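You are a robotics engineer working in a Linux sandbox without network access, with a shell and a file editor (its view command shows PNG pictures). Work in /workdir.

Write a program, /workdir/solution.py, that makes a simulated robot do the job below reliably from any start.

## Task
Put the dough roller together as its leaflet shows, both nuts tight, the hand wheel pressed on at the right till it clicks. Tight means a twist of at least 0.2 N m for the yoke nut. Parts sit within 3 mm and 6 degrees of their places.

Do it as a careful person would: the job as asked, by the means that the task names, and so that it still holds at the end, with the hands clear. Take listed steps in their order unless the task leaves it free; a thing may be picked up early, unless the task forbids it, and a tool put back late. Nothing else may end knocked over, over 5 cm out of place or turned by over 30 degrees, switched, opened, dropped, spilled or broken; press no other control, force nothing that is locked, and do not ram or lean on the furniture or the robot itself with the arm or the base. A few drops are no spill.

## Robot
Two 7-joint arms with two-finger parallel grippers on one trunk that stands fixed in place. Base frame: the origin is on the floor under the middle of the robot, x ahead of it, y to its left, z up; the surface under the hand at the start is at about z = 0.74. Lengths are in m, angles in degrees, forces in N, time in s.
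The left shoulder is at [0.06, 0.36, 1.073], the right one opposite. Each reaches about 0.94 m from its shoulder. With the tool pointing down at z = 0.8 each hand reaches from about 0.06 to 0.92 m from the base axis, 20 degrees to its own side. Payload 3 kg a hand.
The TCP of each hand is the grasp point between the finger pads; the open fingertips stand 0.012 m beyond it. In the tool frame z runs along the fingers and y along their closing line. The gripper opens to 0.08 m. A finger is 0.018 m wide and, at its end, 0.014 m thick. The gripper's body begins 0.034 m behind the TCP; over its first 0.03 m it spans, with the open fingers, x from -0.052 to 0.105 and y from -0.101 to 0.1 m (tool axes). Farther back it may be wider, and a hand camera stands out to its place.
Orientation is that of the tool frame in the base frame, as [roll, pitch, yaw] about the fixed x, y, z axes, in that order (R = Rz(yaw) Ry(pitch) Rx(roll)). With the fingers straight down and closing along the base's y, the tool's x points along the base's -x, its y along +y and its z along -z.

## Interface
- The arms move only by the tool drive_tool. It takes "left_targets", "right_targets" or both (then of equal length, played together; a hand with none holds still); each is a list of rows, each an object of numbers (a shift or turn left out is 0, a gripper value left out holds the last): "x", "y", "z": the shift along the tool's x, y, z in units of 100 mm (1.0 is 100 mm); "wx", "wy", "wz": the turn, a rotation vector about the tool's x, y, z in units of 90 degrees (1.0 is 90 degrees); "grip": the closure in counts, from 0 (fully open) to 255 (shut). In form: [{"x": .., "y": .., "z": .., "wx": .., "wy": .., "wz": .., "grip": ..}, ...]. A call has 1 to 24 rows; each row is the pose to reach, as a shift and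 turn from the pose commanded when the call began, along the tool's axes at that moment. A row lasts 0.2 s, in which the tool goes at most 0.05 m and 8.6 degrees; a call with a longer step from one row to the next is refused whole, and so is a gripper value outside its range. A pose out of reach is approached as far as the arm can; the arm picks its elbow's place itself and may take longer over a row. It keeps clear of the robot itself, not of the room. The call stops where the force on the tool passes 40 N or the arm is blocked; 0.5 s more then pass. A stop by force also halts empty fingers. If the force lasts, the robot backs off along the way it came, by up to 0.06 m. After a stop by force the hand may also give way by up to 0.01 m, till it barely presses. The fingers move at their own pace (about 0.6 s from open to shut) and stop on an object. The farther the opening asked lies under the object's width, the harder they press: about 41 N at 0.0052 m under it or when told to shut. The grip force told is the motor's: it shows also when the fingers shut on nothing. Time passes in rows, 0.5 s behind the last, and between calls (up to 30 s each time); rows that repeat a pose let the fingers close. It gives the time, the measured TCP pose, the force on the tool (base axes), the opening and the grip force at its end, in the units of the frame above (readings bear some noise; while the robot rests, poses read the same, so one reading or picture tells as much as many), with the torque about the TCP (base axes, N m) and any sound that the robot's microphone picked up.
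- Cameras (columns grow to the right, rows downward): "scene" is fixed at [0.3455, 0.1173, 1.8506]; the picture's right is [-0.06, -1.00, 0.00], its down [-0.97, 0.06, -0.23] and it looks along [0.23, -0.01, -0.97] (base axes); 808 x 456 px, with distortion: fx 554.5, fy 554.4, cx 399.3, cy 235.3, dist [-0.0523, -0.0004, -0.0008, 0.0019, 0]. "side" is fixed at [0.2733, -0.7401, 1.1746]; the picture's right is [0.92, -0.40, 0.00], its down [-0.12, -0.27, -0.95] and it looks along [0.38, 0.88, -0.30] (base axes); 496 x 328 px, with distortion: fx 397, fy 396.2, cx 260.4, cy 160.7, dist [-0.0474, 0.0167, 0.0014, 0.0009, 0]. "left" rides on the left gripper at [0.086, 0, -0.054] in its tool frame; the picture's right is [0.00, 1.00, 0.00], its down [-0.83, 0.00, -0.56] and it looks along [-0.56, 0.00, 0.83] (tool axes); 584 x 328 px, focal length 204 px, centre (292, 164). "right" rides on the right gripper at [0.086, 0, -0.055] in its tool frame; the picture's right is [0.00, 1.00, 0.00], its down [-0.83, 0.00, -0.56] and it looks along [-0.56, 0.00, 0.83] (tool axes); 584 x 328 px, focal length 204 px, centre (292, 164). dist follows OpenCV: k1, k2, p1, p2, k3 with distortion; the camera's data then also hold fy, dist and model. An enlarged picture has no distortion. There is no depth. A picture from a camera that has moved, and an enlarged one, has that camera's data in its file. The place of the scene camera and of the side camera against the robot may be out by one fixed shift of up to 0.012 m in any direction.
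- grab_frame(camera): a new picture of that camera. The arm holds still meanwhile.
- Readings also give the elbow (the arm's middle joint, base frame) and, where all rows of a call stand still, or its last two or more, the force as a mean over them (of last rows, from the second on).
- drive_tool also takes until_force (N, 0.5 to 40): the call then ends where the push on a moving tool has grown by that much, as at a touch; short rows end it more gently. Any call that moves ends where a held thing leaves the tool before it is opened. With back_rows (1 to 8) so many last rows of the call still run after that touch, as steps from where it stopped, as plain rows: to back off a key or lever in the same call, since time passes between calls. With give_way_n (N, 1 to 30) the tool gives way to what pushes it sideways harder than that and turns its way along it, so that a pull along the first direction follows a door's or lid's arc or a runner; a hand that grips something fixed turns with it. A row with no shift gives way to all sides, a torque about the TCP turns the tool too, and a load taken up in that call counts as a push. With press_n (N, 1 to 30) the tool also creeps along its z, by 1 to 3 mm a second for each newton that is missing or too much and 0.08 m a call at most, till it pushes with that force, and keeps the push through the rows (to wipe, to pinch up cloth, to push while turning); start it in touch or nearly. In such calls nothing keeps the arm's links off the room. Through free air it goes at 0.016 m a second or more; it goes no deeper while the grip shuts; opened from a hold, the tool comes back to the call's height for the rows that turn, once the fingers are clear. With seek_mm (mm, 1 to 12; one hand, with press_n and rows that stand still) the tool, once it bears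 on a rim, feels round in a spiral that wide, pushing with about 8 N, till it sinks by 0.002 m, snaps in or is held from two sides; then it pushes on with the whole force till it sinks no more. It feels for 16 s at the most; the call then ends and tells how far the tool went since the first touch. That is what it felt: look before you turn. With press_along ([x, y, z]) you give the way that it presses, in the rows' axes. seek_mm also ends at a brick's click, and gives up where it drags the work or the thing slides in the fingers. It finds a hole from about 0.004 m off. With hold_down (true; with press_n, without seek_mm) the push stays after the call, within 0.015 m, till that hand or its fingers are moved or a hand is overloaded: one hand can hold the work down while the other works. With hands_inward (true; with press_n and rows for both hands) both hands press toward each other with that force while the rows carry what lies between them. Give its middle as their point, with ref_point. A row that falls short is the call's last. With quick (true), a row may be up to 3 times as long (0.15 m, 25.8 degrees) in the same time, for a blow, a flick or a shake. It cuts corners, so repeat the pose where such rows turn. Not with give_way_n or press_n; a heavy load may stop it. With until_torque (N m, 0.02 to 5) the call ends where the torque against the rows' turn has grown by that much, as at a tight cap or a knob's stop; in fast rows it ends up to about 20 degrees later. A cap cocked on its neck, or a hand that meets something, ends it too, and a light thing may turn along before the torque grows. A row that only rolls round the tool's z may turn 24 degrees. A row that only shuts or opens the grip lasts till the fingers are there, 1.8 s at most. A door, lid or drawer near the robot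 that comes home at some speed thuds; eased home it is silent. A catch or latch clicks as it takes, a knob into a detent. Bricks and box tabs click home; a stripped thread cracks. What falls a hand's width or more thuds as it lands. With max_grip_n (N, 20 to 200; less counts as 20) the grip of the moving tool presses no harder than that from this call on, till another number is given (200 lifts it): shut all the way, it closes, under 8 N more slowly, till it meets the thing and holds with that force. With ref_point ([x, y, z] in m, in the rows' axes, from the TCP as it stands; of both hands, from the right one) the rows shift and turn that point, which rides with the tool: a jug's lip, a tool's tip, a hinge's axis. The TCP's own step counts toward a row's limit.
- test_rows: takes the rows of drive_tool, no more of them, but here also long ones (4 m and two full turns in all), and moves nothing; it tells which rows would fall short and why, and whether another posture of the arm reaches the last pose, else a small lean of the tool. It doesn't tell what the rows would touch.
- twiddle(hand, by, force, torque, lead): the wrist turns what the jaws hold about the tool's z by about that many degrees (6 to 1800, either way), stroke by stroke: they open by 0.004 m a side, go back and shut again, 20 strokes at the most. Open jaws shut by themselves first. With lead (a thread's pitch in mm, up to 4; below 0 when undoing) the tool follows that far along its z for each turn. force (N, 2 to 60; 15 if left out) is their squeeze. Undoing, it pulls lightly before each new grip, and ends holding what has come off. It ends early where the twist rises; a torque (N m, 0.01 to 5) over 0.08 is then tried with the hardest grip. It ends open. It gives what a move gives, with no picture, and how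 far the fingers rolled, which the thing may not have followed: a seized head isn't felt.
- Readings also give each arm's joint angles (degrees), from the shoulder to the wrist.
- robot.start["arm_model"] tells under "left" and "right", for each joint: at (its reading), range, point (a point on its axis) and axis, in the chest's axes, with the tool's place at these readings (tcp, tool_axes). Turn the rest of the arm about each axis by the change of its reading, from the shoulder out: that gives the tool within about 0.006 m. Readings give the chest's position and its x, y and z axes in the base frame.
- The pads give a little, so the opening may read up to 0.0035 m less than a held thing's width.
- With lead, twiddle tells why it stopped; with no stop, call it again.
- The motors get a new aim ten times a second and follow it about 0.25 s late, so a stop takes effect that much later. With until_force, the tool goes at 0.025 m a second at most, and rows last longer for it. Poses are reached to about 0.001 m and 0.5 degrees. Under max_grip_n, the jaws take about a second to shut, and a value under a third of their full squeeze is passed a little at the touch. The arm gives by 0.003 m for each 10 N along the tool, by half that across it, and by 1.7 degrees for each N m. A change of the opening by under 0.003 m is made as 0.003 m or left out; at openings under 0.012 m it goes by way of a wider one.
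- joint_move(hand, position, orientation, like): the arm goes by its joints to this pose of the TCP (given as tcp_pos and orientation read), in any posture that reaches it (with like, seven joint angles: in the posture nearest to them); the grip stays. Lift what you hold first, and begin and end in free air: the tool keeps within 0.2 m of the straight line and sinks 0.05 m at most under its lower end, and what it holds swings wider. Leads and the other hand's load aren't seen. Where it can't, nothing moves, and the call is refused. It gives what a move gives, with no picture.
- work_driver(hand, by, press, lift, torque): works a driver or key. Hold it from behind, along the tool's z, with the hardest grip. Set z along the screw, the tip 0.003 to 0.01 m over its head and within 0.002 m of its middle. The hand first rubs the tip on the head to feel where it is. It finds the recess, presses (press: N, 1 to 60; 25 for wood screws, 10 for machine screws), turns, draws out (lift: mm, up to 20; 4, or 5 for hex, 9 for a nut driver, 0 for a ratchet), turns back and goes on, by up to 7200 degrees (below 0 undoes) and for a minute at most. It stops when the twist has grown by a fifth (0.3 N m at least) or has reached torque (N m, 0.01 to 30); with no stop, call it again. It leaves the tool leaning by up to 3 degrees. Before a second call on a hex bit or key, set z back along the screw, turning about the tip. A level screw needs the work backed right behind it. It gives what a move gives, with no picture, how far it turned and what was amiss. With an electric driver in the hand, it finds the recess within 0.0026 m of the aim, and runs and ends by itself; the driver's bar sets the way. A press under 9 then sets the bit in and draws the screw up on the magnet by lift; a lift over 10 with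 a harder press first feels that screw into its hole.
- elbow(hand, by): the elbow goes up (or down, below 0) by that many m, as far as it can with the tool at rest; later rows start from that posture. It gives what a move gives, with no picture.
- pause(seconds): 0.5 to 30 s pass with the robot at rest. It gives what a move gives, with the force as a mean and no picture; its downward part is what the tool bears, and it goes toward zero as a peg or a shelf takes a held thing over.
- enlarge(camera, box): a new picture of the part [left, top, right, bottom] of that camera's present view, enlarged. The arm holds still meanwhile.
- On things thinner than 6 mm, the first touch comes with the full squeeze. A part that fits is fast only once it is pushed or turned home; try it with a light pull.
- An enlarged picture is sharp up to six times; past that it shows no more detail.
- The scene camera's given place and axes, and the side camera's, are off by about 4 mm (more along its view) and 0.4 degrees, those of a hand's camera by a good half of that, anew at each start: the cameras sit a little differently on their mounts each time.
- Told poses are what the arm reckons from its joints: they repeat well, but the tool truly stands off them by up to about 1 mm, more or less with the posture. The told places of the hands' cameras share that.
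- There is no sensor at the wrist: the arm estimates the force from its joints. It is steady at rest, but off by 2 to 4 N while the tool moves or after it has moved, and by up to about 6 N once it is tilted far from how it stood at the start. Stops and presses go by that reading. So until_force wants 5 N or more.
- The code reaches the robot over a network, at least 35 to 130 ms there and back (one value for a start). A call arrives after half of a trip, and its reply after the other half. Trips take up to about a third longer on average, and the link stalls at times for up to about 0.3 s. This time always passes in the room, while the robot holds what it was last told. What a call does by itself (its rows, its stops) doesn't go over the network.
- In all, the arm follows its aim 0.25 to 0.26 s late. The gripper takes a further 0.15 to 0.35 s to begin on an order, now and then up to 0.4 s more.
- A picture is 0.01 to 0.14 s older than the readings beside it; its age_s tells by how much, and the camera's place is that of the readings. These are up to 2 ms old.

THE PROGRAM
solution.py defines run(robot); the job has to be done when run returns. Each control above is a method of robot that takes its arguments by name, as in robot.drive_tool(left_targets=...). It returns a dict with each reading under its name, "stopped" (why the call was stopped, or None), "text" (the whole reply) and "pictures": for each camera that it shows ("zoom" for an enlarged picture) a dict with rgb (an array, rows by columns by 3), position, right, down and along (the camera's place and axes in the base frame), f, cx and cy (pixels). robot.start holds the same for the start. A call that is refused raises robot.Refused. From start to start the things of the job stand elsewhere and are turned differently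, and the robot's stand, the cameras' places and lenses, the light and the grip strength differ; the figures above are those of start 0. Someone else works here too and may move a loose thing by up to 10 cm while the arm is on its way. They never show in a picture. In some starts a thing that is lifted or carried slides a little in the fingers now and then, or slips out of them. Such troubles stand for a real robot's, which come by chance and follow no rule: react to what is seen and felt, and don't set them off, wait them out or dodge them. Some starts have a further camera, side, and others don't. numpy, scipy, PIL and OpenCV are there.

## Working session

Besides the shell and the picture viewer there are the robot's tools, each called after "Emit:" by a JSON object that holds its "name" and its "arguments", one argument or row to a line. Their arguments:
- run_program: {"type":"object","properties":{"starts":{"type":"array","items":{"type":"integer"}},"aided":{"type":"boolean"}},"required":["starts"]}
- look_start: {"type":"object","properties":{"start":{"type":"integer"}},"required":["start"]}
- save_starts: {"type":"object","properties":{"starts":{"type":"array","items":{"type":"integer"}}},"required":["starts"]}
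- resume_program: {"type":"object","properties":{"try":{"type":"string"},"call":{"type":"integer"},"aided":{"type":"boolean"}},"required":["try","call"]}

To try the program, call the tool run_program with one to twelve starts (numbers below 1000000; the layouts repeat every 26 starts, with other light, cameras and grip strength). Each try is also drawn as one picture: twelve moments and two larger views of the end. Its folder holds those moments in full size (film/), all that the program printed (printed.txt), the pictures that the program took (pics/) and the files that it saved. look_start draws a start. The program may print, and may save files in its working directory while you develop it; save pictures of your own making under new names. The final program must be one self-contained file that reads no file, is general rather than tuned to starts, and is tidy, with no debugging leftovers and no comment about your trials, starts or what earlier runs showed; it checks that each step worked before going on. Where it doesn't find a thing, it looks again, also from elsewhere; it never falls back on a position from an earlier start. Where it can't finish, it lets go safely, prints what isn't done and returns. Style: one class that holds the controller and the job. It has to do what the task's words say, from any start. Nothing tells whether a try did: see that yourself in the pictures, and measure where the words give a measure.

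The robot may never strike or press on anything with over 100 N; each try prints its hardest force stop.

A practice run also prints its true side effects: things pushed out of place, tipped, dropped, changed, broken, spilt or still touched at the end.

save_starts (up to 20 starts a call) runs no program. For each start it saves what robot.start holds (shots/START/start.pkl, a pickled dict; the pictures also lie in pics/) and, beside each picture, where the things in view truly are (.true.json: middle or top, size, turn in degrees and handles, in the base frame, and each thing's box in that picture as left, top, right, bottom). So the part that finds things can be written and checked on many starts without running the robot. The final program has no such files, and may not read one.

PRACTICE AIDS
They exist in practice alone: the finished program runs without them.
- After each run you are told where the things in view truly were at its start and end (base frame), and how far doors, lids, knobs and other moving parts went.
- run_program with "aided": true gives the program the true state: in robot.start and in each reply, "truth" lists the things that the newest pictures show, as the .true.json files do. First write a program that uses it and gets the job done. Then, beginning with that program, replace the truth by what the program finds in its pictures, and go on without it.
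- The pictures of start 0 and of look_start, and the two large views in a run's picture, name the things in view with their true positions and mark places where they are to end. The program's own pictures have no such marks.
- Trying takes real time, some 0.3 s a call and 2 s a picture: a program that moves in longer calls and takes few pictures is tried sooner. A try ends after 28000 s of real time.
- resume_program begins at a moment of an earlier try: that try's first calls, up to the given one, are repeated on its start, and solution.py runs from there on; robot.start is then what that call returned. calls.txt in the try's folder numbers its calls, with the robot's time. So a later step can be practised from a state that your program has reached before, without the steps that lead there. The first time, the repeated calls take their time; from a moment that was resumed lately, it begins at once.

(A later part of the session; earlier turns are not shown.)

```bash
cd /workdir; cat src/c_vision.py
```

```text
# --------------------------------------------------------------------------------------- vision

def view_of(data):
    left, _, right = np.linalg.svd(np.array([data["right"], data["down"], data["along"]]).T)
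    return pose(np.array(data["position"]) * 1000, left @ right)


def picture_of(data, trim=SAME, fingers=()):
    """A picture with its camera; `trim` corrects the camera's pose, `fingers` are in the way."""
    return Record(rgb=data["rgb"], view=view_of(data) @ trim, f=data["f"], fingers=fingers,
                  centre=np.array([data["cx"], data["cy"]]) - 0.5, slopes=slopes(data["rgb"]))


def project(picture, points):
    """Pixels and depths of points in the base frame."""
    local = (np.asarray(points, float) - picture.view[:3, 3]) @ picture.view[:3, :3]
    depth = np.maximum(local[..., 2], 1.0)
    return local[..., :2] / depth[..., None] * picture.f + picture.centre, depth


def on_level(picture, pixel, level):
    """Where the ray through a pixel meets a level plane."""
    ray = picture.view[:3, :3] @ np.r_[(np.asarray(pixel) - picture.centre) / picture.f, 1]
    return picture.view[:3, 3] + ray * (level - picture.view[2, 3]) / min(ray[2], -1e-3)


def inside(picture, pixels, margin=3):
    return ((pixels > margin) & (pixels < np.array(picture.rgb.shape[1::-1]) - 1 - margin)).all(-1)


def slopes(rgb):
    """Colour gradients, with dark regions brightened."""
    image = cv2.GaussianBlur(16 * np.sqrt(rgb.astype(np.float32) + 8), (0, 0), 0.9)
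    return cv2.Sobel(image, -1, 1, 0) / 8, cv2.Sobel(image, -1, 0, 1) / 8


def firmness(slope):
    """From 0 for noise and soft shadows to 1 for a clear edge."""
    return slope ** 2 / (slope ** 2 + 16)


def edge_field(rgb):
    """Per pixel a complex number: the edge's firmness and twice its normal's angle."""
    across, down = slopes(rgb)
    field = ((across + 1j * down) ** 2).sum(2)
    return (field * firmness(np.sqrt(abs(field))) / (abs(field) + 1e-6)).astype(np.complex64)


def edge_pixels(picture, body, where, others=()):
    """The points, pixels, depths and pixel normals of a body's edges as a picture shows them."""
    eye = picture.view[:3, 3]
    edges = seen_edges(body, apply(inv(where), eye))
    points = apply(where, edges[:, :3])
    pixels, depth = project(picture, points)
    along = project(picture, points + edges[:, 3:] @ where[:3, :3].T * 0.1)[0] - pixels
    length = norm(along, axis=1)
    keep = length * depth > 0.025 * picture.f
    for other, place in others:
        back = inv(place)
        keep[keep] = ~hidden(other, apply(back, points[keep]), apply(back, eye))
    return points[keep], pixels[keep], depth[keep], along[keep, ::-1] * (-1, 1) / length[keep, None]


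def probe(picture, body, where, others, reach):
    """Search across each edge of the body, `reach` mm either way, for edges in the picture."""
    points, pixels, depth, normals = edge_pixels(picture, body, where, [*others, *picture.fingers])
    keep = inside(picture, pixels)
    if keep.sum() < 8:
        return None
    points, pixels, depth, normals = points[keep], pixels[keep], depth[keep], normals[keep]
    grain = np.median(depth) / picture.f
    span = int(np.clip(reach / grain, 3, 30))
    offsets = np.arange(-span, span + 1.0)
    spots = (pixels[:, None] + normals[:, None] * offsets[:, None]).astype(np.float32)
    across, down = (cv2.remap(slope, spots, None, cv2.INTER_LINEAR) for slope in picture.slopes)
    nx, ny = normals[:, 0, None, None], normals[:, 1, None, None]
    slope = np.maximum(norm(across * nx + down * ny, axis=2) - 1.5 * norm(across * ny - down * nx, axis=2), 0)
    before, middle, after = slope[:, :-2], slope[:, 1:-1], slope[:, 2:]
    peak = (middle >= before) & (middle > after)
    fine = np.where(peak, 0.5 * (after - before) / np.maximum(2 * middle - before - after, 1e-6), 0)
    return Record(points=points, depth=depth, normals=normals, pixels=pixels, grain=grain,
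                  offsets=(offsets[1:-1] + fine) * depth[:, None] / picture.f,
                  weights=peak * firmness(middle))


def colours(picture, points):
    """Red, green and blue at those of the points that are in the picture."""
    pixels = project(picture, points)[0]
    columns, rows = pixels[inside(picture, pixels)].round().astype(int).T
    return picture.rgb[rows, columns]


def yellow_count(picture, points):
    """How many of the points are yellower than almost all of the picture."""
    there, all_over = (rgb @ (0, 1, -1) / (rgb.sum(-1) + 40.0) for rgb in (colours(picture, points), picture.rgb[::9, ::9]))
    return (there > np.percentile(all_over, 95) + 0.04).sum()


def sighting(pictures, what, where, others=()):
    """How well the pictures bear out a pose.

    share: the part of its edges that shows, in the direction or on the side where least does.
    evidence: the edges that show less those that are missing, and yellow paint where it belongs.
    Edges that fall together count once.
    """
    rows = [np.zeros((0, 5))]
    for picture in pictures:
        found = probe(picture, what.shape, where, others, 1.5)
        if found:
            leeway = max(0.35, 0.9 * found.grain)
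            marks = (found.weights * np.exp(-0.5 * (found.offsets / leeway) ** 2)).max(1)
            weights = 1 / KDTree(found.pixels).query_ball_point(found.pixels, 0.7 / found.grain, return_length=True)
            sides = heading((found.pixels - np.average(found.pixels, 0, weights)).T)
            rows.append(np.c_[marks, weights, sides, found.normals])
    rows = np.vstack(rows)
    (marks, weights, sides), normals = rows[:, :3].T, rows[:, 3:]
    by_direction = eigvalsh(normals.T * weights * marks @ normals, normals.T * weights @ normals + 5 * np.eye(2))[0]
    sectors = weights * (abs(wrap(sides - np.arange(0, 360, 45)[:, None])) < 60)
    by_side = ((sectors @ marks + 1) / (sectors.sum(1) + 3)).min()
    paint_seen = sum(yellow_count(picture, apply(where, what.yellow)) for picture in pictures if len(what.yellow))
    return Record(kind=what, where=where, share=min(by_direction, 1.8 * by_side),
                  evidence=weights @ (marks - 0.3) + 2 * paint_seen)


def likeliest(sightings):
    """The sighting with most evidence; the first one wins a close race."""
    return max(sightings, key=lambda seen: seen.evidence + 4 * (seen is sightings[0]))


def clearly_better(first, second):
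    """The first sighting, unless the second has clearly more evidence."""
    return second if second.evidence > first.evidence + 0.15 * abs(first.evidence) + 5 else first


def edge_rows(picture, found, where):
    """How the edges move in the picture with the body (six columns) and with the camera (six)."""
    slant = ((found.pixels - picture.centre) * found.normals).sum(1) / picture.f
    local = np.c_[found.normals, -slant]
    world = local @ picture.view[:3, :3].T
    arms = apply(inv(picture.view), found.points)
    return np.c_[world, np.radians(np.cross(found.points - where[:3, 3], world)),
                 -local, -np.radians(np.cross(arms, local))]


def fit(pictures, body, where, slack, others=(), reaches=(3, 1.5, 0.8), camera_slack=(0,) * 6):
    """Move a body till its edges lie on those in the pictures.

    The columns of `slack` are the shifts and turns that it may well make. With `camera_slack` the
    camera may move on its mount too, and the pictures' views are corrected.
    """
    spread = block_diag(slack, np.diag(camera_slack))
    moved = np.zeros(12)
    for reach in reaches:
        probes = [(picture, probe(picture, body, where, others, reach)) for picture in pictures]
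        probes = [(edge_rows(picture, found, where) @ spread, found) for picture, found in probes if found]
        step = np.zeros(12)
        for share in np.geomspace(0.5, 0.17, 7):
            normal, pull = np.eye(12), -moved
            for rows, found in probes:
                width = max(share * reach, 0.7 * found.grain, 0.15)
                near = found.weights * np.exp(-0.5 * ((found.offsets - (rows @ step)[:, None]) / width) ** 2)
                total = near.sum(1)
                weight = total / (total + 0.15) / (0.5 + 1.5 * found.grain) ** 2
                normal = normal + rows.T @ (rows * weight[:, None])
                pull = pull + rows.T @ (weight * (near * found.offsets).sum(1) / (total + 1e-9))
            step = np.linalg.solve(normal, pull)
        moved = moved + step
        step = spread @ step
        where = pose(where[:3, 3] + step[:3], turn(step[3:6], 1.0)[:3, :3] @ where[:3, :3])
        for picture in pictures if np.any(camera_slack) else ():
            picture.view = picture.view @ motion(step[6:])
    return where


def paint(image, points, value):
    cv2.fillConvexPoly(image, cv2.convexHull(np.round(np.clip(points, -1e4, 1e4)).astype(np.int32)), float(value))


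def lens(picture):
    """The matrix from a direction in the base frame to a pixel."""
    return np.c_[picture.f * AXES[:, :2], (*picture.centre, 1)] @ picture.view[:3, :3].T


def plan_view(picture, middle, size, grain, others):
    """The picture's edges as if the camera looked straight down, with the other bodies left out."""
    eye = picture.view[:3, 3]
    plan = Record(view=pose(eye, DOWN[:3, :3]), f=(eye[2] - middle[2]) / grain, centre=np.zeros(2))
    plan.centre = size / 2 - project(plan, middle)[0]
    warp = lens(plan) @ inv(lens(picture))
    rgb = cv2.GaussianBlur(picture.rgb, (0, 0), 0.35 * grain * picture.f / norm(middle - eye))
    free = cv2.warpPerspective(np.ones(rgb.shape[:2], np.uint8), warp, (size, size))
    free = cv2.erode(free, np.ones((5, 5)))
    for box in (box for body in (*others, *picture.fingers) for box in solids(*body)):
        if box[:, 2].max() < eye[2]:
            paint(free, project(plan, box)[0], 0)
    plan.field = edge_field(cv2.warpPerspective(rgb, warp, (size, size))) * cv2.erode(free, np.ones((3, 3)))
    return plan


def peaks(image, count):
    """The highest local maxima: (value, pixel)."""
    rows, columns = np.nonzero(image == cv2.dilate(image, np.ones((3, 3))))
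    order = np.argsort(-image[rows, columns])[:count]
    return zip(image[rows, columns][order], np.c_[columns, rows][order])


def scan(picture, body, guesses, reach, grain, others=()):
    """Slide each guessed pose up to `reach` mm over the picture; give (match, pose), the best first."""
    span = int(reach / grain) + 1
    size = fft.next_fast_len(int(2.5 * body.radius / grain) + 2 * span + 8)
    plan = plan_view(picture, guesses[0][:3, 3], size, grain, others)
    spectrum = fft.fft2(plan.field)
    results = []
    for guess in guesses:
        _, pixels, _, normals = edge_pixels(plan, body, guess)
        cells = np.round(pixels).astype(int) % size
        template = np.zeros((size, size), np.complex64)
        rarity = 1 / dot(normals @ (normals.T @ normals), normals)
        template[cells[:, 1], cells[:, 0]] = (normals @ (1, 1j)) ** 2 * rarity
        match = fft.ifft2(spectrum * fft.fft2(template).conj()).real
        match = np.roll(match, span, (0, 1))[:2 * span + 1, :2 * span + 1]
        for value, pixel in peaks(match / (abs(template).sum() + 20 * rarity.mean()), 3):
            place = on_level(plan, project(plan, guess[:3, 3])[0] + pixel - span, guess[2, 3])
            results.append((value, pose(place, guess[:3, :3])))
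    return sorted(results, key=lambda result: -result[0])


def busy_spots(picture, middle, reach, others):
    """Places where edges of all directions crowd together, as on a small part: (strength, pose)."""
    plan = plan_view(picture, middle, int(2 * reach), 1.0, others)
    busy = gaussian_filter(abs(plan.field), 11) - abs(gaussian_filter(plan.field, 11))
    return [(value, pose(on_level(plan, pixel, middle[2]))) for value, pixel in peaks(busy, 12)]


def distinct(matches, count, distance, angle=17):
    """The poses of the first matches that differ by this distance or angle."""
    poses = []
    for _, where in matches:
        if len(poses) < count and not any(np.less(gap(where, other), (distance, angle)).all() for other in poses):
            poses.append(where)
    return poses


def refit(pictures, what, guesses, slack, others=(), reaches=(3, 1.5, 0.8)):
    """Fit a kind of thing from each guess; `slack` is for level and upright shifts and turns."""
    slack = np.repeat(np.array(slack, float), (2, 1, 2, 1))
    sightings = []
    for guess in guesses:
        spread = np.diag(slack)
        if what.spin is not None:
            axis = guess[:3, :3] @ what.spin
            spread[3:, 3:] -= np.outer(axis, axis * slack[3:])
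        sightings.append(sighting(pictures, what, fit(pictures, what.shape, guess, spread, others, reaches), others))
    return likeliest(sightings)
```

```bash
cd /workdir; cat src/f1_robot.py src/f2_find.py
```

```text
# -------------------------------------------------------------------------------------- the job

TABLE_Z, HOVER, RELEASE = 740, 70, 5
OFFSETS = np.array([(0, 0), (0, 0)] + [(radius * np.cos(angle), radius * np.sin(angle)) for radius in (0.8, 1.6)
                                       for angle in np.radians((0, 180, 90, 270))])


class DoughRollerJob:
    """Drives the robot, keeps track of where everything is, and works through the leaflet."""

    def __init__(self, robot):
        self.robot = robot
        self.reading = robot.start
        self.arms = [arm_of(robot.start, name) for name in ("left", "right")]
        self.scene = camera_of(robot.start, "scene")
        self.board = pose(on_level(picture_of(robot.start["pictures"]["scene"]), self.scene.centre, TABLE_Z + BOARD_SIZE[2]))
        self.frame, self.leaflet = self.board, (LEAFLET_ZONE, self.board)
        self.field = np.vstack([arc((0, 0, 0), 2, radius, spacing=40)[:, :3] for radius in (60, 150, 250)])
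        self.parts, self.mirages, self.setbacks, self.sounds = [], [], [], ""

    # -- readings and motion

    def call(self, control, **arguments):
        reply = getattr(self.robot, control)(**arguments)
        if "left_tcp_pos" in reply:
            self.reading = reply
        self.sounds += str(reply.get("heard", ""))
        return reply

    def tool(self, arm):
        return tool_of(self.reading, arm.name)

    def width(self, arm):
        return self.reading[arm.name + "_width"] * 1000

    def force(self, arm):
        return np.array(self.reading[arm.name + "_wrist_force"])

    def drive(self, arm, poses, stride=45, settle=True, **options):
        """Move the tool through poses; False if it was stopped.

        Rows count from the commanded pose, which is tracked here. The joints stick a little, so
        small misses correct that reckoning only in part, and not at all while the tool pushes.
        """
        steps = in_steps(arm.aim, poses, stride)
        while steps:
            batch, steps = steps[:20], steps[20:]
            reply = self.call("drive_tool", **{arm.name + "_targets": rows_for(arm.aim, batch)}, **options)
            if reply["stopped"]:
                arm.aim = self.tool(arm)
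                return False
            miss = step_of(inv(batch[-1]) @ self.tool(arm)) * settle
            arm.aim = batch[-1] @ motion(miss * np.clip(max(norm(miss[:3]), 2 * norm(miss[3:])) - 0.8, 0.25, 1))
            steps = in_steps(arm.aim, steps, 49, 8.5)
        return True

    def feel(self, arm, goal, stride=4, force=9):
        """Move straight to a pose, but only till the tool touches something; give the mm left."""
        self.drive(arm, [goal], stride, until_force=force)
        return gap(self.tool(arm), goal)[0]

    def grip(self, arm, opening):
        counts = int(np.clip(round(255 * (1 - opening / 80)), 0, 255))
        self.call("drive_tool", **{arm.name + "_targets": [{"grip": counts}]})

    def in_reach(self, arm, poses):
        rows = rows_for(arm.aim, thinned(poses, 24))
        return "fall short" not in self.call("test_rows", **{arm.name + "_targets": rows})["text"]

    def loose(self):
        return [item for item in self.parts if item.seat is None and all(item is not arm.holds for arm in self.arms)]

    def bodies(self, *without):
        """The frame and the parts that are not held, as shapes with poses."""
        without = [*without, *(arm.holds for arm in self.arms)]
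        return [(FRAME.shape, self.frame)] + [
            (item.kind.shape, item.where if item.seat is None else self.frame @ item.seat)
            for item in self.parts if all(item is not other for other in without)]

    def sight_blocks(self, *without):
        return [(CHOCKS, self.board), *self.bodies(*without)]

    def ground(self, *without):
        fixed = [(BOARD.shape, self.board), self.leaflet]
        return height_map(self.board[:3, 3], self.board[2, 3] - BOARD_SIZE[2], fixed + self.bodies(*without))

    def carried(self, arm):
        """Points on the hand and on what it holds, in the tool frame."""
        points = hand_points(self.width(arm))
        if arm.holds:
            points = np.vstack([points, apply(inv(arm.grasp), skin([arm.holds.kind.shape.bounds], 6.5))])
        return points

    def make_way(self, arm):
        """Send the other arm home."""
        for other in self.arms:
            if other is not arm and gap(self.tool(other), other.home)[0] > 30:
                self.drive(other, route(other, self.tool(other), other.home, self.ground(), self.carried(other)))

    def travel(self, arm, goal, opening=None):
        """Take the tool over everything to a pose in free air; False if it cannot get there."""
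        self.make_way(arm)
        points = np.vstack([self.carried(arm), hand_points(opening or self.width(arm))])
        way = route(arm, self.tool(arm), goal, self.ground(), points)
        if not self.in_reach(arm, way):
            return False
        if opening and self.drive(arm, way[:1]):
            self.grip(arm, opening)
        return self.drive(arm, way) and gap(self.tool(arm), goal)[0] < 8

    # -- pictures

    def picture(self, camera, point=None, radius=None):
        """A picture from the scene camera or from a hand's, enlarged round a point if one is given."""
        carrier = SAME if camera is self.scene else self.tool(camera)
        pixel = half = camera.size / 2
        if point is not None:
            local = apply(inv(carrier @ camera.mount @ camera.trim), point)
            slant = local[:2] / max(local[2], 1)
            half = np.clip(camera.f * radius / max(local[2], 1), camera.size / 12, half)
            pixel = np.clip(camera.centre + camera.f * slant * (1 + camera.barrel * slant @ slant), half, camera.size - half)
        box = [int(value) for value in np.round([*(pixel - half), *(pixel + half)])]
        data = self.call("enlarge", camera=camera.name, box=box)["pictures"]["zoom"]
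        fingers = [] if camera is self.scene else [(finger_shape(self.width(camera)), carrier), (HOUSING, carrier)]
        return picture_of(data, camera.trim, fingers)

    def clear_view(self):
        """Perch the hands where they hide least of the board from the scene camera."""
        points = apply(self.board, self.field)
        for arm in self.arms:
            hiding = [shade(arm, tool, self.scene.mount[:3, 3], points) for tool in arm.perches]
            perch = arm.perches[np.argmin(hiding + 0.004 * np.arange(len(hiding)))]
            if gap(self.tool(arm), perch)[0] > 30:
                self.drive(arm, route(arm, self.tool(arm), perch, self.ground(), self.carried(arm)))

    def viewpoints(self, point, distance):
        """Bring one hand's camera after another to bear on a point, each time from a new side."""
        attitudes = np.array([turn(Z, yaw) @ turn(Y, lean) @ DOWN for yaw in range(0, 360, 15) for lean in (-12, 0, 14)])
        cameras = attitudes @ self.arms[0].mount
        tools = np.array([pose(point - camera[:3, 2] * distance - camera[:3, 3]) for camera in cameras]) @ attitudes
        ground, points = self.ground(), hand_points(80)
        blocked = [0 if headroom(ground, apply(tool, points))[-1] > 25 else np.inf for tool in tools]
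        costs = np.array([strain(arm, tools) + blocked + (np.inf if arm.holds else 0) for arm in self.arms])
        while np.isfinite(costs.min()):
            side, index = np.unravel_index(costs.argmin(), costs.shape)
            likeness = np.exp(-(norm(cameras[:, :3, 2] - cameras[index, :3, 2], axis=1) / 0.5) ** 2)
            costs = np.where(likeness > 0.85, np.inf, costs + 8 * likeness + (np.arange(2) != side)[:, None] * 4)
            if self.travel(self.arms[side], tools[index]):
                yield self.arms[side]

    def outlooks(self, point, distance=300):
        """Cameras that see a point: first the scene camera, then the hands' from some sides."""
        self.clear_view()
        return chain([self.scene], islice(self.viewpoints(point, distance), 3))

    # -- finding things

    def calibrate(self, arm):
        """Find how a hand's camera sits on its mount, from the finger pads in its picture."""
        tool, pads = self.tool(arm), kind("pads", pad_shape(self.width(arm)))
        picture = self.picture(arm, tool[:3, 3], 60)
        told, picture.fingers, best = picture.view, (), 0.55
        for offset in product((-4, 0, 4), repeat=3):
            picture.view = told @ shift(*offset)
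            fit([picture], pads.shape, tool, np.zeros((6, 6)), (), (4, 2, 1, 0.5), (4, 4, 6, 0, 0, 0.3))
            share = sighting([picture], pads, tool).share
            if share > best:
                best, arm.trim = share, inv(tool @ arm.mount) @ picture.view

    def find_board(self):
        """The board's known size also tells how far off the scene camera is."""
        middle = self.board[:3, 3]
        for camera in self.outlooks(middle, 460):
            picture = self.picture(camera)
            told = picture.view
            guess = scan(picture, BOARD.shape, [self.board @ turn(Z, yaw) for yaw in range(-200, 20, 2)], 300, 6)[0][1]
            where = fit([picture], BOARD.shape, guess, np.diag((20, 20, 0, 0, 0, 3)), (), (20, 10, 5, 3),
                        np.multiply((0, 0, 12, 0.4, 0.4, 0), camera is self.scene))
            if sighting([picture], BOARD, where).share > 0.35:
                camera.trim = camera.trim @ inv(told) @ picture.view
                self.board = self.frame = where @ turn(Z, 0 if where[:2, 1] @ where[:2, 3] > 0 else 180)
                self.field = list(product(range(-420, 421, 60), range(-180, 221, 50), [0]))
                self.leaflet = LEAFLET_ZONE, self.board @ shift(0, BOARD_SIZE[1] / 2 + 5, -BOARD_SIZE[2])
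                return
        raise RuntimeError("the board with the parts was not found")

    def find_leaflet(self):
        """The leaflet is only in the way; while it is not found, the hands keep off all its ground."""
        guesses = [self.leaflet[1] @ shift(y=30) @ turn(Z, yaw) for yaw in range(-12, 13)]
        board = [(BOARD.shape, self.board)]
        for camera in self.outlooks(apply(self.board, (0, 130, 50))):
            picture = self.picture(camera, apply(self.board, (0, 260, 100)), 320)
            matches = scan(picture, LEAFLET.shape, guesses, 110, 3, board)
            seen = refit([picture], LEAFLET, distinct(matches, 3, 15, 4), (10, 0, 0, 2), board, (8, 4, 3))
            if seen.share > 0.2 and (inv(self.leaflet[1]) @ seen.where)[1, 3] > -5:
                self.leaflet = leaflet_shape(8), seen.where
                return

    def find_frame(self):
        """Find the frame anywhere on the board."""
        for camera in self.outlooks(self.frame[:3, 3]):
            picture = self.picture(camera, self.frame[:3, 3], 260)
            guesses = [self.frame @ turn(Z, yaw) for yaw in range(0, 180, 4)]
            seen = self.measure_frame(camera, scan(picture, FRAME.shape, guesses, 220, 3, [self.leaflet])[0][1])
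            if seen.share > 0.3:
                self.frame = seen.where
                return
        raise RuntimeError("the frame was not found")

    def measure_frame(self, camera, guess):
        """Fit the frame, with what is already on it, near a guessed pose."""
        picture = self.picture(camera, apply(guess, (0, 0, 60)), 150)
        slack = (4, 0 if camera is self.scene else 2, 0, 3)
        sightings = []
        for flip in HALF_TURN:
            guesses = [guess @ flip @ turn(Z, yaw) for yaw in range(-4, 5, 2)]
            rough = scan(picture, FRAME.shape, guesses, 25, 1.5)[0][1]
            seated = [(item.kind.shape, rough @ item.seat) for item in self.parts if item.seat is not None]
            sightings.append(refit([picture], FRAME, [rough], slack, seated, (4, 2, 1, 0.8)))
        fitted = any(item.seat is not None for item in self.parts)
        return min(sightings, key=lambda seen: gap(seen.where, self.frame)[1]) if fitted else likeliest(sightings)

    def align_scene(self):
        """Correct the scene camera by where a hand's camera sees the frame."""
        for arm in islice(self.viewpoints(apply(self.frame, (0, 0, 65)), 270), 4):
            before, close = self.frame, self.measure_frame(arm, self.frame)
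            self.find_frame()
            if close.share > 0.4 and np.less(gap(before, self.frame), (2, 1)).all() and gap(before, close.where)[1] < 3:
                change = close.where @ inv(self.frame)
                self.scene.trim = inv(self.scene.mount) @ change @ self.scene.mount @ self.scene.trim
                self.frame, self.board = close.where, change @ self.board
                self.leaflet = self.leaflet[0], change @ self.leaflet[1]
                return
        raise RuntimeError("no hand's camera could see the frame")

    def level_at(self, place):
        """The height of what a part lying there rests on."""
        if (abs(apply(inv(self.frame), place)[:2]) < BASE_CORNER[:2]).all():
            return self.frame[2, 3] + BASE_CORNER[2]
        on_board = (abs(apply(inv(self.board), place)[:2]) < BOARD_SIZE[:2] / 2 + 2).all()
        return self.board[2, 3] - (0 if on_board else BOARD_SIZE[2])

    def missing(self, what):
        return len(what.seats) - sum(item.kind is what for item in self.parts)

    def leads(self, what, pictures, places, reach):
        """Yield rough poses in which a part of this kind may be, the likeliest first."""
        if what.name in RACKS:
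            yield self.board @ pose(RACKS[what.name])
        known = [(TOWERS, self.frame), (CHOCKS, self.board), self.leaflet, *self.bodies()[1:]]
        grain, matches = max(1.5, what.shape.radius / 30), []
        for picture, place in zip(pictures, places):
            if what.shape.radius < 30:
                matches += busy_spots(picture, place + Z * 15, reach, known)
            else:
                matches += scan(picture, what.shape, lyings(what, place, place[2], grain), reach, grain, known)
        yield from distinct(sorted(matches, key=lambda match: -match[0]), 10, 20, 360)

    def search(self, camera, places, reach):
        """Look round these places for the parts that are missing, the large ones first."""
        pictures = [self.picture(camera, place, reach + 60) for place in places]
        for what in filter(self.missing, BY_SIZE):
            sightings = []
            for rough in self.leads(what, pictures, places, reach):
                picture = self.picture(camera, rough[:3, 3], what.shape.radius + 30)
                seen = recognise(picture, what, rough, self.level_at, self.sight_blocks())
                if convincing(picture, seen) and not self.spoken_for(seen, sightings):
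                    sightings.append(seen)
                if sum(seen.share > 0.45 or seen.evidence > 60 for seen in sightings) == self.missing(what):
                    break
            sightings.sort(key=lambda seen: -seen.share)
            self.parts += [part(what, seen.where) for seen in sightings[:self.missing(what)]]

    def spoken_for(self, seen, sightings):
        """Whether a place is taken by another part, or was found empty from close by."""
        place = seen.where[:3, 3]
        bodies = [*self.bodies()[1:], *((other.kind.shape, other.where) for other in sightings)]
        return (any(touches(body, apply(inv(where), [place]), 3) for body, where in bodies)
                or any(what is seen.kind and norm(place - spot) < 5 for what, spot in self.mirages))

    def find_parts(self):
        """Search the board and the table round it, with the hands' cameras too if need be."""
        places = apply(self.board, list(product(range(-375, 376, 250), (-95, 140), [0])))
        self.clear_view()
        self.search(self.scene, places, 175)
        for place in places:
            if not any(map(self.missing, STEPS)):
                return
            for arm in islice(self.viewpoints(place, 330), 1):
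                self.search(arm, [place], 160)
```

```bash
cd /workdir; cat src/f3_plan.py
```

```text
    # -- planning

    def pick_costs(self, grasps, where, ground):
        """For each arm the cost of each grasp on a part lying so, and the openings to come with."""
        tools = where @ grasps.tools
        strains = np.array([strain(arm, tools) for arm in self.arms])
        costs, openings = np.full(len(tools), np.inf), np.zeros(len(tools))
        for index in np.flatnonzero(np.isfinite(strains).any(0)):
            width = grasps.widths[index]
            for room, penalty in ((16, 0), (10, 0.5), (6, 1.5)):
                if costs[index] > penalty:
                    cost = penalty + crowding(ground, hand_way(tools[index], width, room))[0]
                    costs[index], openings[index] = min((costs[index], openings[index]), (cost, width + room))
        return strains + costs + grasps.costs, openings

    def placings(self, what, grasps, targets, costs, ground):
        """The ways to bring a part to a target, the easiest first; `costs` are by arm and grasp.

        A target holds poses of the part that differ only in place and heading, with their costs.
        """
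        table = [np.empty((0, 5))]
        for number, target in enumerate(targets):
            suited = (lowest(target.poses[0] @ grasps.tools) > self.board[2, 3] + 1) & (grasps.fits | (target.seat is None))
            for side, arm in enumerate(self.arms):
                usable = np.flatnonzero(np.isfinite(costs[side]) & suited)
                usable = usable[np.argsort(costs[side, usable])[:max(40, 60000 // len(target.poses))]]
                total = (target.costs[:, None] + costs[side, usable]
                         + strain(arm, target.poses[:, None] @ grasps.tools[usable]))
                spots, columns = np.nonzero(np.isfinite(total))
                table.append(np.c_[total[spots, columns], np.tile((number, side), (len(spots), 1)), spots, usable[columns]])
        table = np.vstack(table)

        def surcharge(row):
            number, side, spot, index = table[row, 1:].astype(int)
            target, grasp, width = targets[number], grasps.tools[index], grasps.widths[index]
            cost, lift = crowding(ground, hand_way(target.poses[spot] @ grasp, width, RELEASE),
                                  0 if target.seat is None else what.fall)
            if np.isfinite(cost) and touches(what.shape, apply(grasp, hand_points(width + 4)), 1.0):
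                cost = np.inf
            return cost, Record(arm=self.arms[side], grasps=grasps, index=index, grasp=grasp, width=width,
                                lift=lift, goal=target.poses[spot], seat=target.seat)

        for cost, _, move in ranked(table[:, 0], surcharge):
            move.cost = cost
            yield move

    def moves(self, item, grasps, targets, ground, count):
        """Some different ways to take a part from where it lies to a target, the easiest first."""
        costs, openings = self.pick_costs(grasps, item.where, ground)
        moves = list(islice(varied(self.placings(item.kind, grasps, targets, costs, ground)), count))
        for move in moves:
            move.item, move.opening = item, openings[move.index]
        return moves

    def seat_targets(self, what):
        taken = [item.seat[:3, 3] for item in self.parts if item.kind is what and item.seat is not None]
        return [Record(poses=np.array([self.frame @ seat @ alike]), costs=np.zeros(1), seat=seat @ alike)
                for seat in what.seats if all(norm(seat[:3, 3] - place) > 10 for place in taken)
                for alike in what.alike]

    def board_targets(self, what, rests, ground, avoid=None):
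        """Free spots on the board, at a cost that tells how easily the part goes on from there."""
        spots = apply(self.board, [(x, y, 0) for x in range(-340, 341, 40) for y in range(-135, 136, 30)])
        disc = np.vstack([arc((0, 0, 0), 2, share, spacing=0.1)[:, :3] for share in np.linspace(0.1, 1, 10)])
        spots = [spot for spot in spots if avoid is None or norm(spot - avoid) > 170]
        places = np.array([pose(spot) @ turn(Z, yaw) for spot in spots for yaw in range(0, 360, 30)])
        room = np.repeat([-np.minimum(clearances(ground, spot + disc * 110)[:, -1] + 30, 0).mean() / 10 for spot in spots], 12)
        free = np.tile(what.grasps.costs, (2, 1))
        finishes = islice(self.placings(what, what.grasps, self.seat_targets(what), free, ground), 150)
        finishes = {(move.arm.name, move.index): move for move in reversed(list(finishes))}.values()
        targets = []
        for rest in rests:
            flat = resting(what.shape, rest, (0, 0), 0)
            footprint = apply(flat, skin([what.shape.bounds + [[-8], [8]]], 9)) * (1, 1, 0)
            fits = np.array([abs(clearances(ground, apply(place, footprint))).max() < 2 for place in places])
            lying = places[fits] @ flat
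            onward = [15 + misturn(what, rest) / 6 + norm(lying[:, :3, 3] - self.frame[:3, 3], axis=1) / 200]
            onward += [move.cost + strain(move.arm, lying @ move.grasp) for move in finishes if lowest(flat @ move.grasp) > 1]
            targets += [Record(poses=places[fits] @ resting(what.shape, tilt @ rest, (0, 0), 0), seat=None,
                               costs=np.min(onward, axis=0) + room[fits] + cost) for tilt, cost in what.tilts if fits.any()]
        return targets

    def drag_targets(self, item, without):
        """Places along a roller's axis to which the way is free."""
        ground = height_map(self.board[:3, 3], self.board[2, 3], self.bodies(item, *without))
        points = np.vstack([arc((x, 0, 0), 0, 19 if abs(x) < 66 else 7, spacing=4)[:, :3] for x in range(-92, 113, 4)])
        points = points[points[:, 2] > -14]
        poses = [item.where @ shift(x) for way in (-1, 1) for x in takewhile(
            lambda x: headroom(ground, apply(item.where @ shift(x), points))[1] > 0, way * np.arange(15, 76, 15))]
        return [Record(poses=np.array([where]), costs=np.zeros(1), seat=None) for where in poses]

    def effort(self, item, ground):
        """How hard it is to get a part to its seat in one move or in two, else how far off it lies."""
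        what = item.kind
        for move in self.moves(item, what.grasps, self.seat_targets(what), ground, 1):
            return move.cost
        targets = self.board_targets(what, better_rests(item) or what.rests[:1], ground)
        remoteness = min(norm(item.where[:3, 3] - arm.shoulder) for arm in self.arms)
        return 25 + min((move.cost for move in self.moves(item, what.grasps, targets, ground, 1)), default=remoteness / 3)

    def relay_moves(self, item, without=()):
        """Yield moves that leave a part better placed, the surer kinds of move first."""
        what, ground = item.kind, self.ground(item, *without)
        effort, same = self.effort(item, ground), [rest_of(what, item.where)]
        ways = [(what.grasps, better_rests(item)), (what.grasps, same),
                (drag_grasps(what), None) if what.spin is X else (rough_grasps(what, item.where), same)]
        for grasps, rests in ways:
            if rests:
                moves = self.moves(item, grasps, self.board_targets(what, rests, ground), ground, 6)
            else:
                moves = [move for target in (self.drag_targets(item, without) if rests is None else ())
                         for move in self.moves(item, grasps, [target], ground, 2)]
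            for move in moves:
                move.onward = self.effort(part(what, settled(what, move.goal, self.board[2, 3])), ground)
            moves = [move for move in moves if move.onward < effort - 3]
            yield from sorted(moves, key=lambda move: move.cost + move.onward / 2)

    def clearing_moves(self, item):
        """Yield moves that take a loose neighbour away where that frees a part."""
        place = item.where[:3, 3]
        others = [other for other in self.loose() if other is not item and other.kind is not WHEEL]
        others = sorted(others, key=lambda other: norm(other.where[:3, 3] - place) - other.kind.shape.radius)[:4]
        for group in chain(combinations(others, 1), combinations(others, 2)):
            if self.effort(item, self.ground(item, *group)) < 25 or next(self.relay_moves(item, group), None):
                other, ground = group[0], self.ground(group[0])
                targets = self.board_targets(other.kind, [rest_of(other.kind, other.where)], ground, place)
                for grasps in (other.kind.grasps, rough_grasps(other.kind, other.where)):
                    yield from self.moves(other, grasps, targets, ground, 3)

    def workable(self, move):
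        """Ask the robot whether the arm really gets to the part and on to its goal."""
        arm = move.arm
        pick, place = move.item.where @ move.grasp, shift(z=move.lift) @ move.goal @ move.grasp
        if any(other is arm and np.less(gap(tool, pick), (6, 12)).all() for other, tool in self.setbacks):
            return False
        self.make_way(arm)
        ground, points = self.ground(), hand_points(move.opening)
        there = route(arm, arm.aim, backed_off(pick, HOVER), ground, points)
        onward = route(arm, pick, shift(z=50) @ place, ground, points) if move.grasps.lifts else [pick]
        return self.in_reach(arm, [*thinned(there, 10), pick, *thinned(onward, 12), place])

    def plan(self, items):
        """The next move for one of the parts: to its seat if that is easy, else by way of the board."""
        direct = [move for item in items for move in self.moves(
            item, item.kind.grasps, self.seat_targets(item.kind), self.ground(item), 8)]
        direct.sort(key=lambda move: move.cost)
        easy = [move for move in direct if move.cost < 12 or move.item.kind is WHEEL]
        moves = chain(easy, *map(self.relay_moves, items), direct[len(easy):], *map(self.clearing_moves, items))
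        return next(filter(self.workable, moves), None)

    def plan_held(self, arm, attempt):
        """A new goal for a part that is in the hand: at first its seat again, then the board."""
        item, what, ground = arm.holds, arm.holds.kind, self.ground()
        nearest = min(range(len(what.grasps.tools)), key=lambda index: sum(gap(what.grasps.tools[index], arm.grasp)))
        grasps = grasp_set([(arm.grasp, arm.width + 0.7, 0, what.grasps.fits[nearest])])
        costs = np.array([[0 if other is arm else np.inf] for other in self.arms])
        choices = [self.seat_targets(what)] if attempt == 0 or what is WHEEL else []
        for targets in (*choices, self.board_targets(what, what.rests, ground)):
            for move in islice(varied(self.placings(what, grasps, targets, costs, ground)), attempt * (not choices), None):
                move.item = item
                return move
        raise RuntimeError(f"there is no room for the {what.name}")
```

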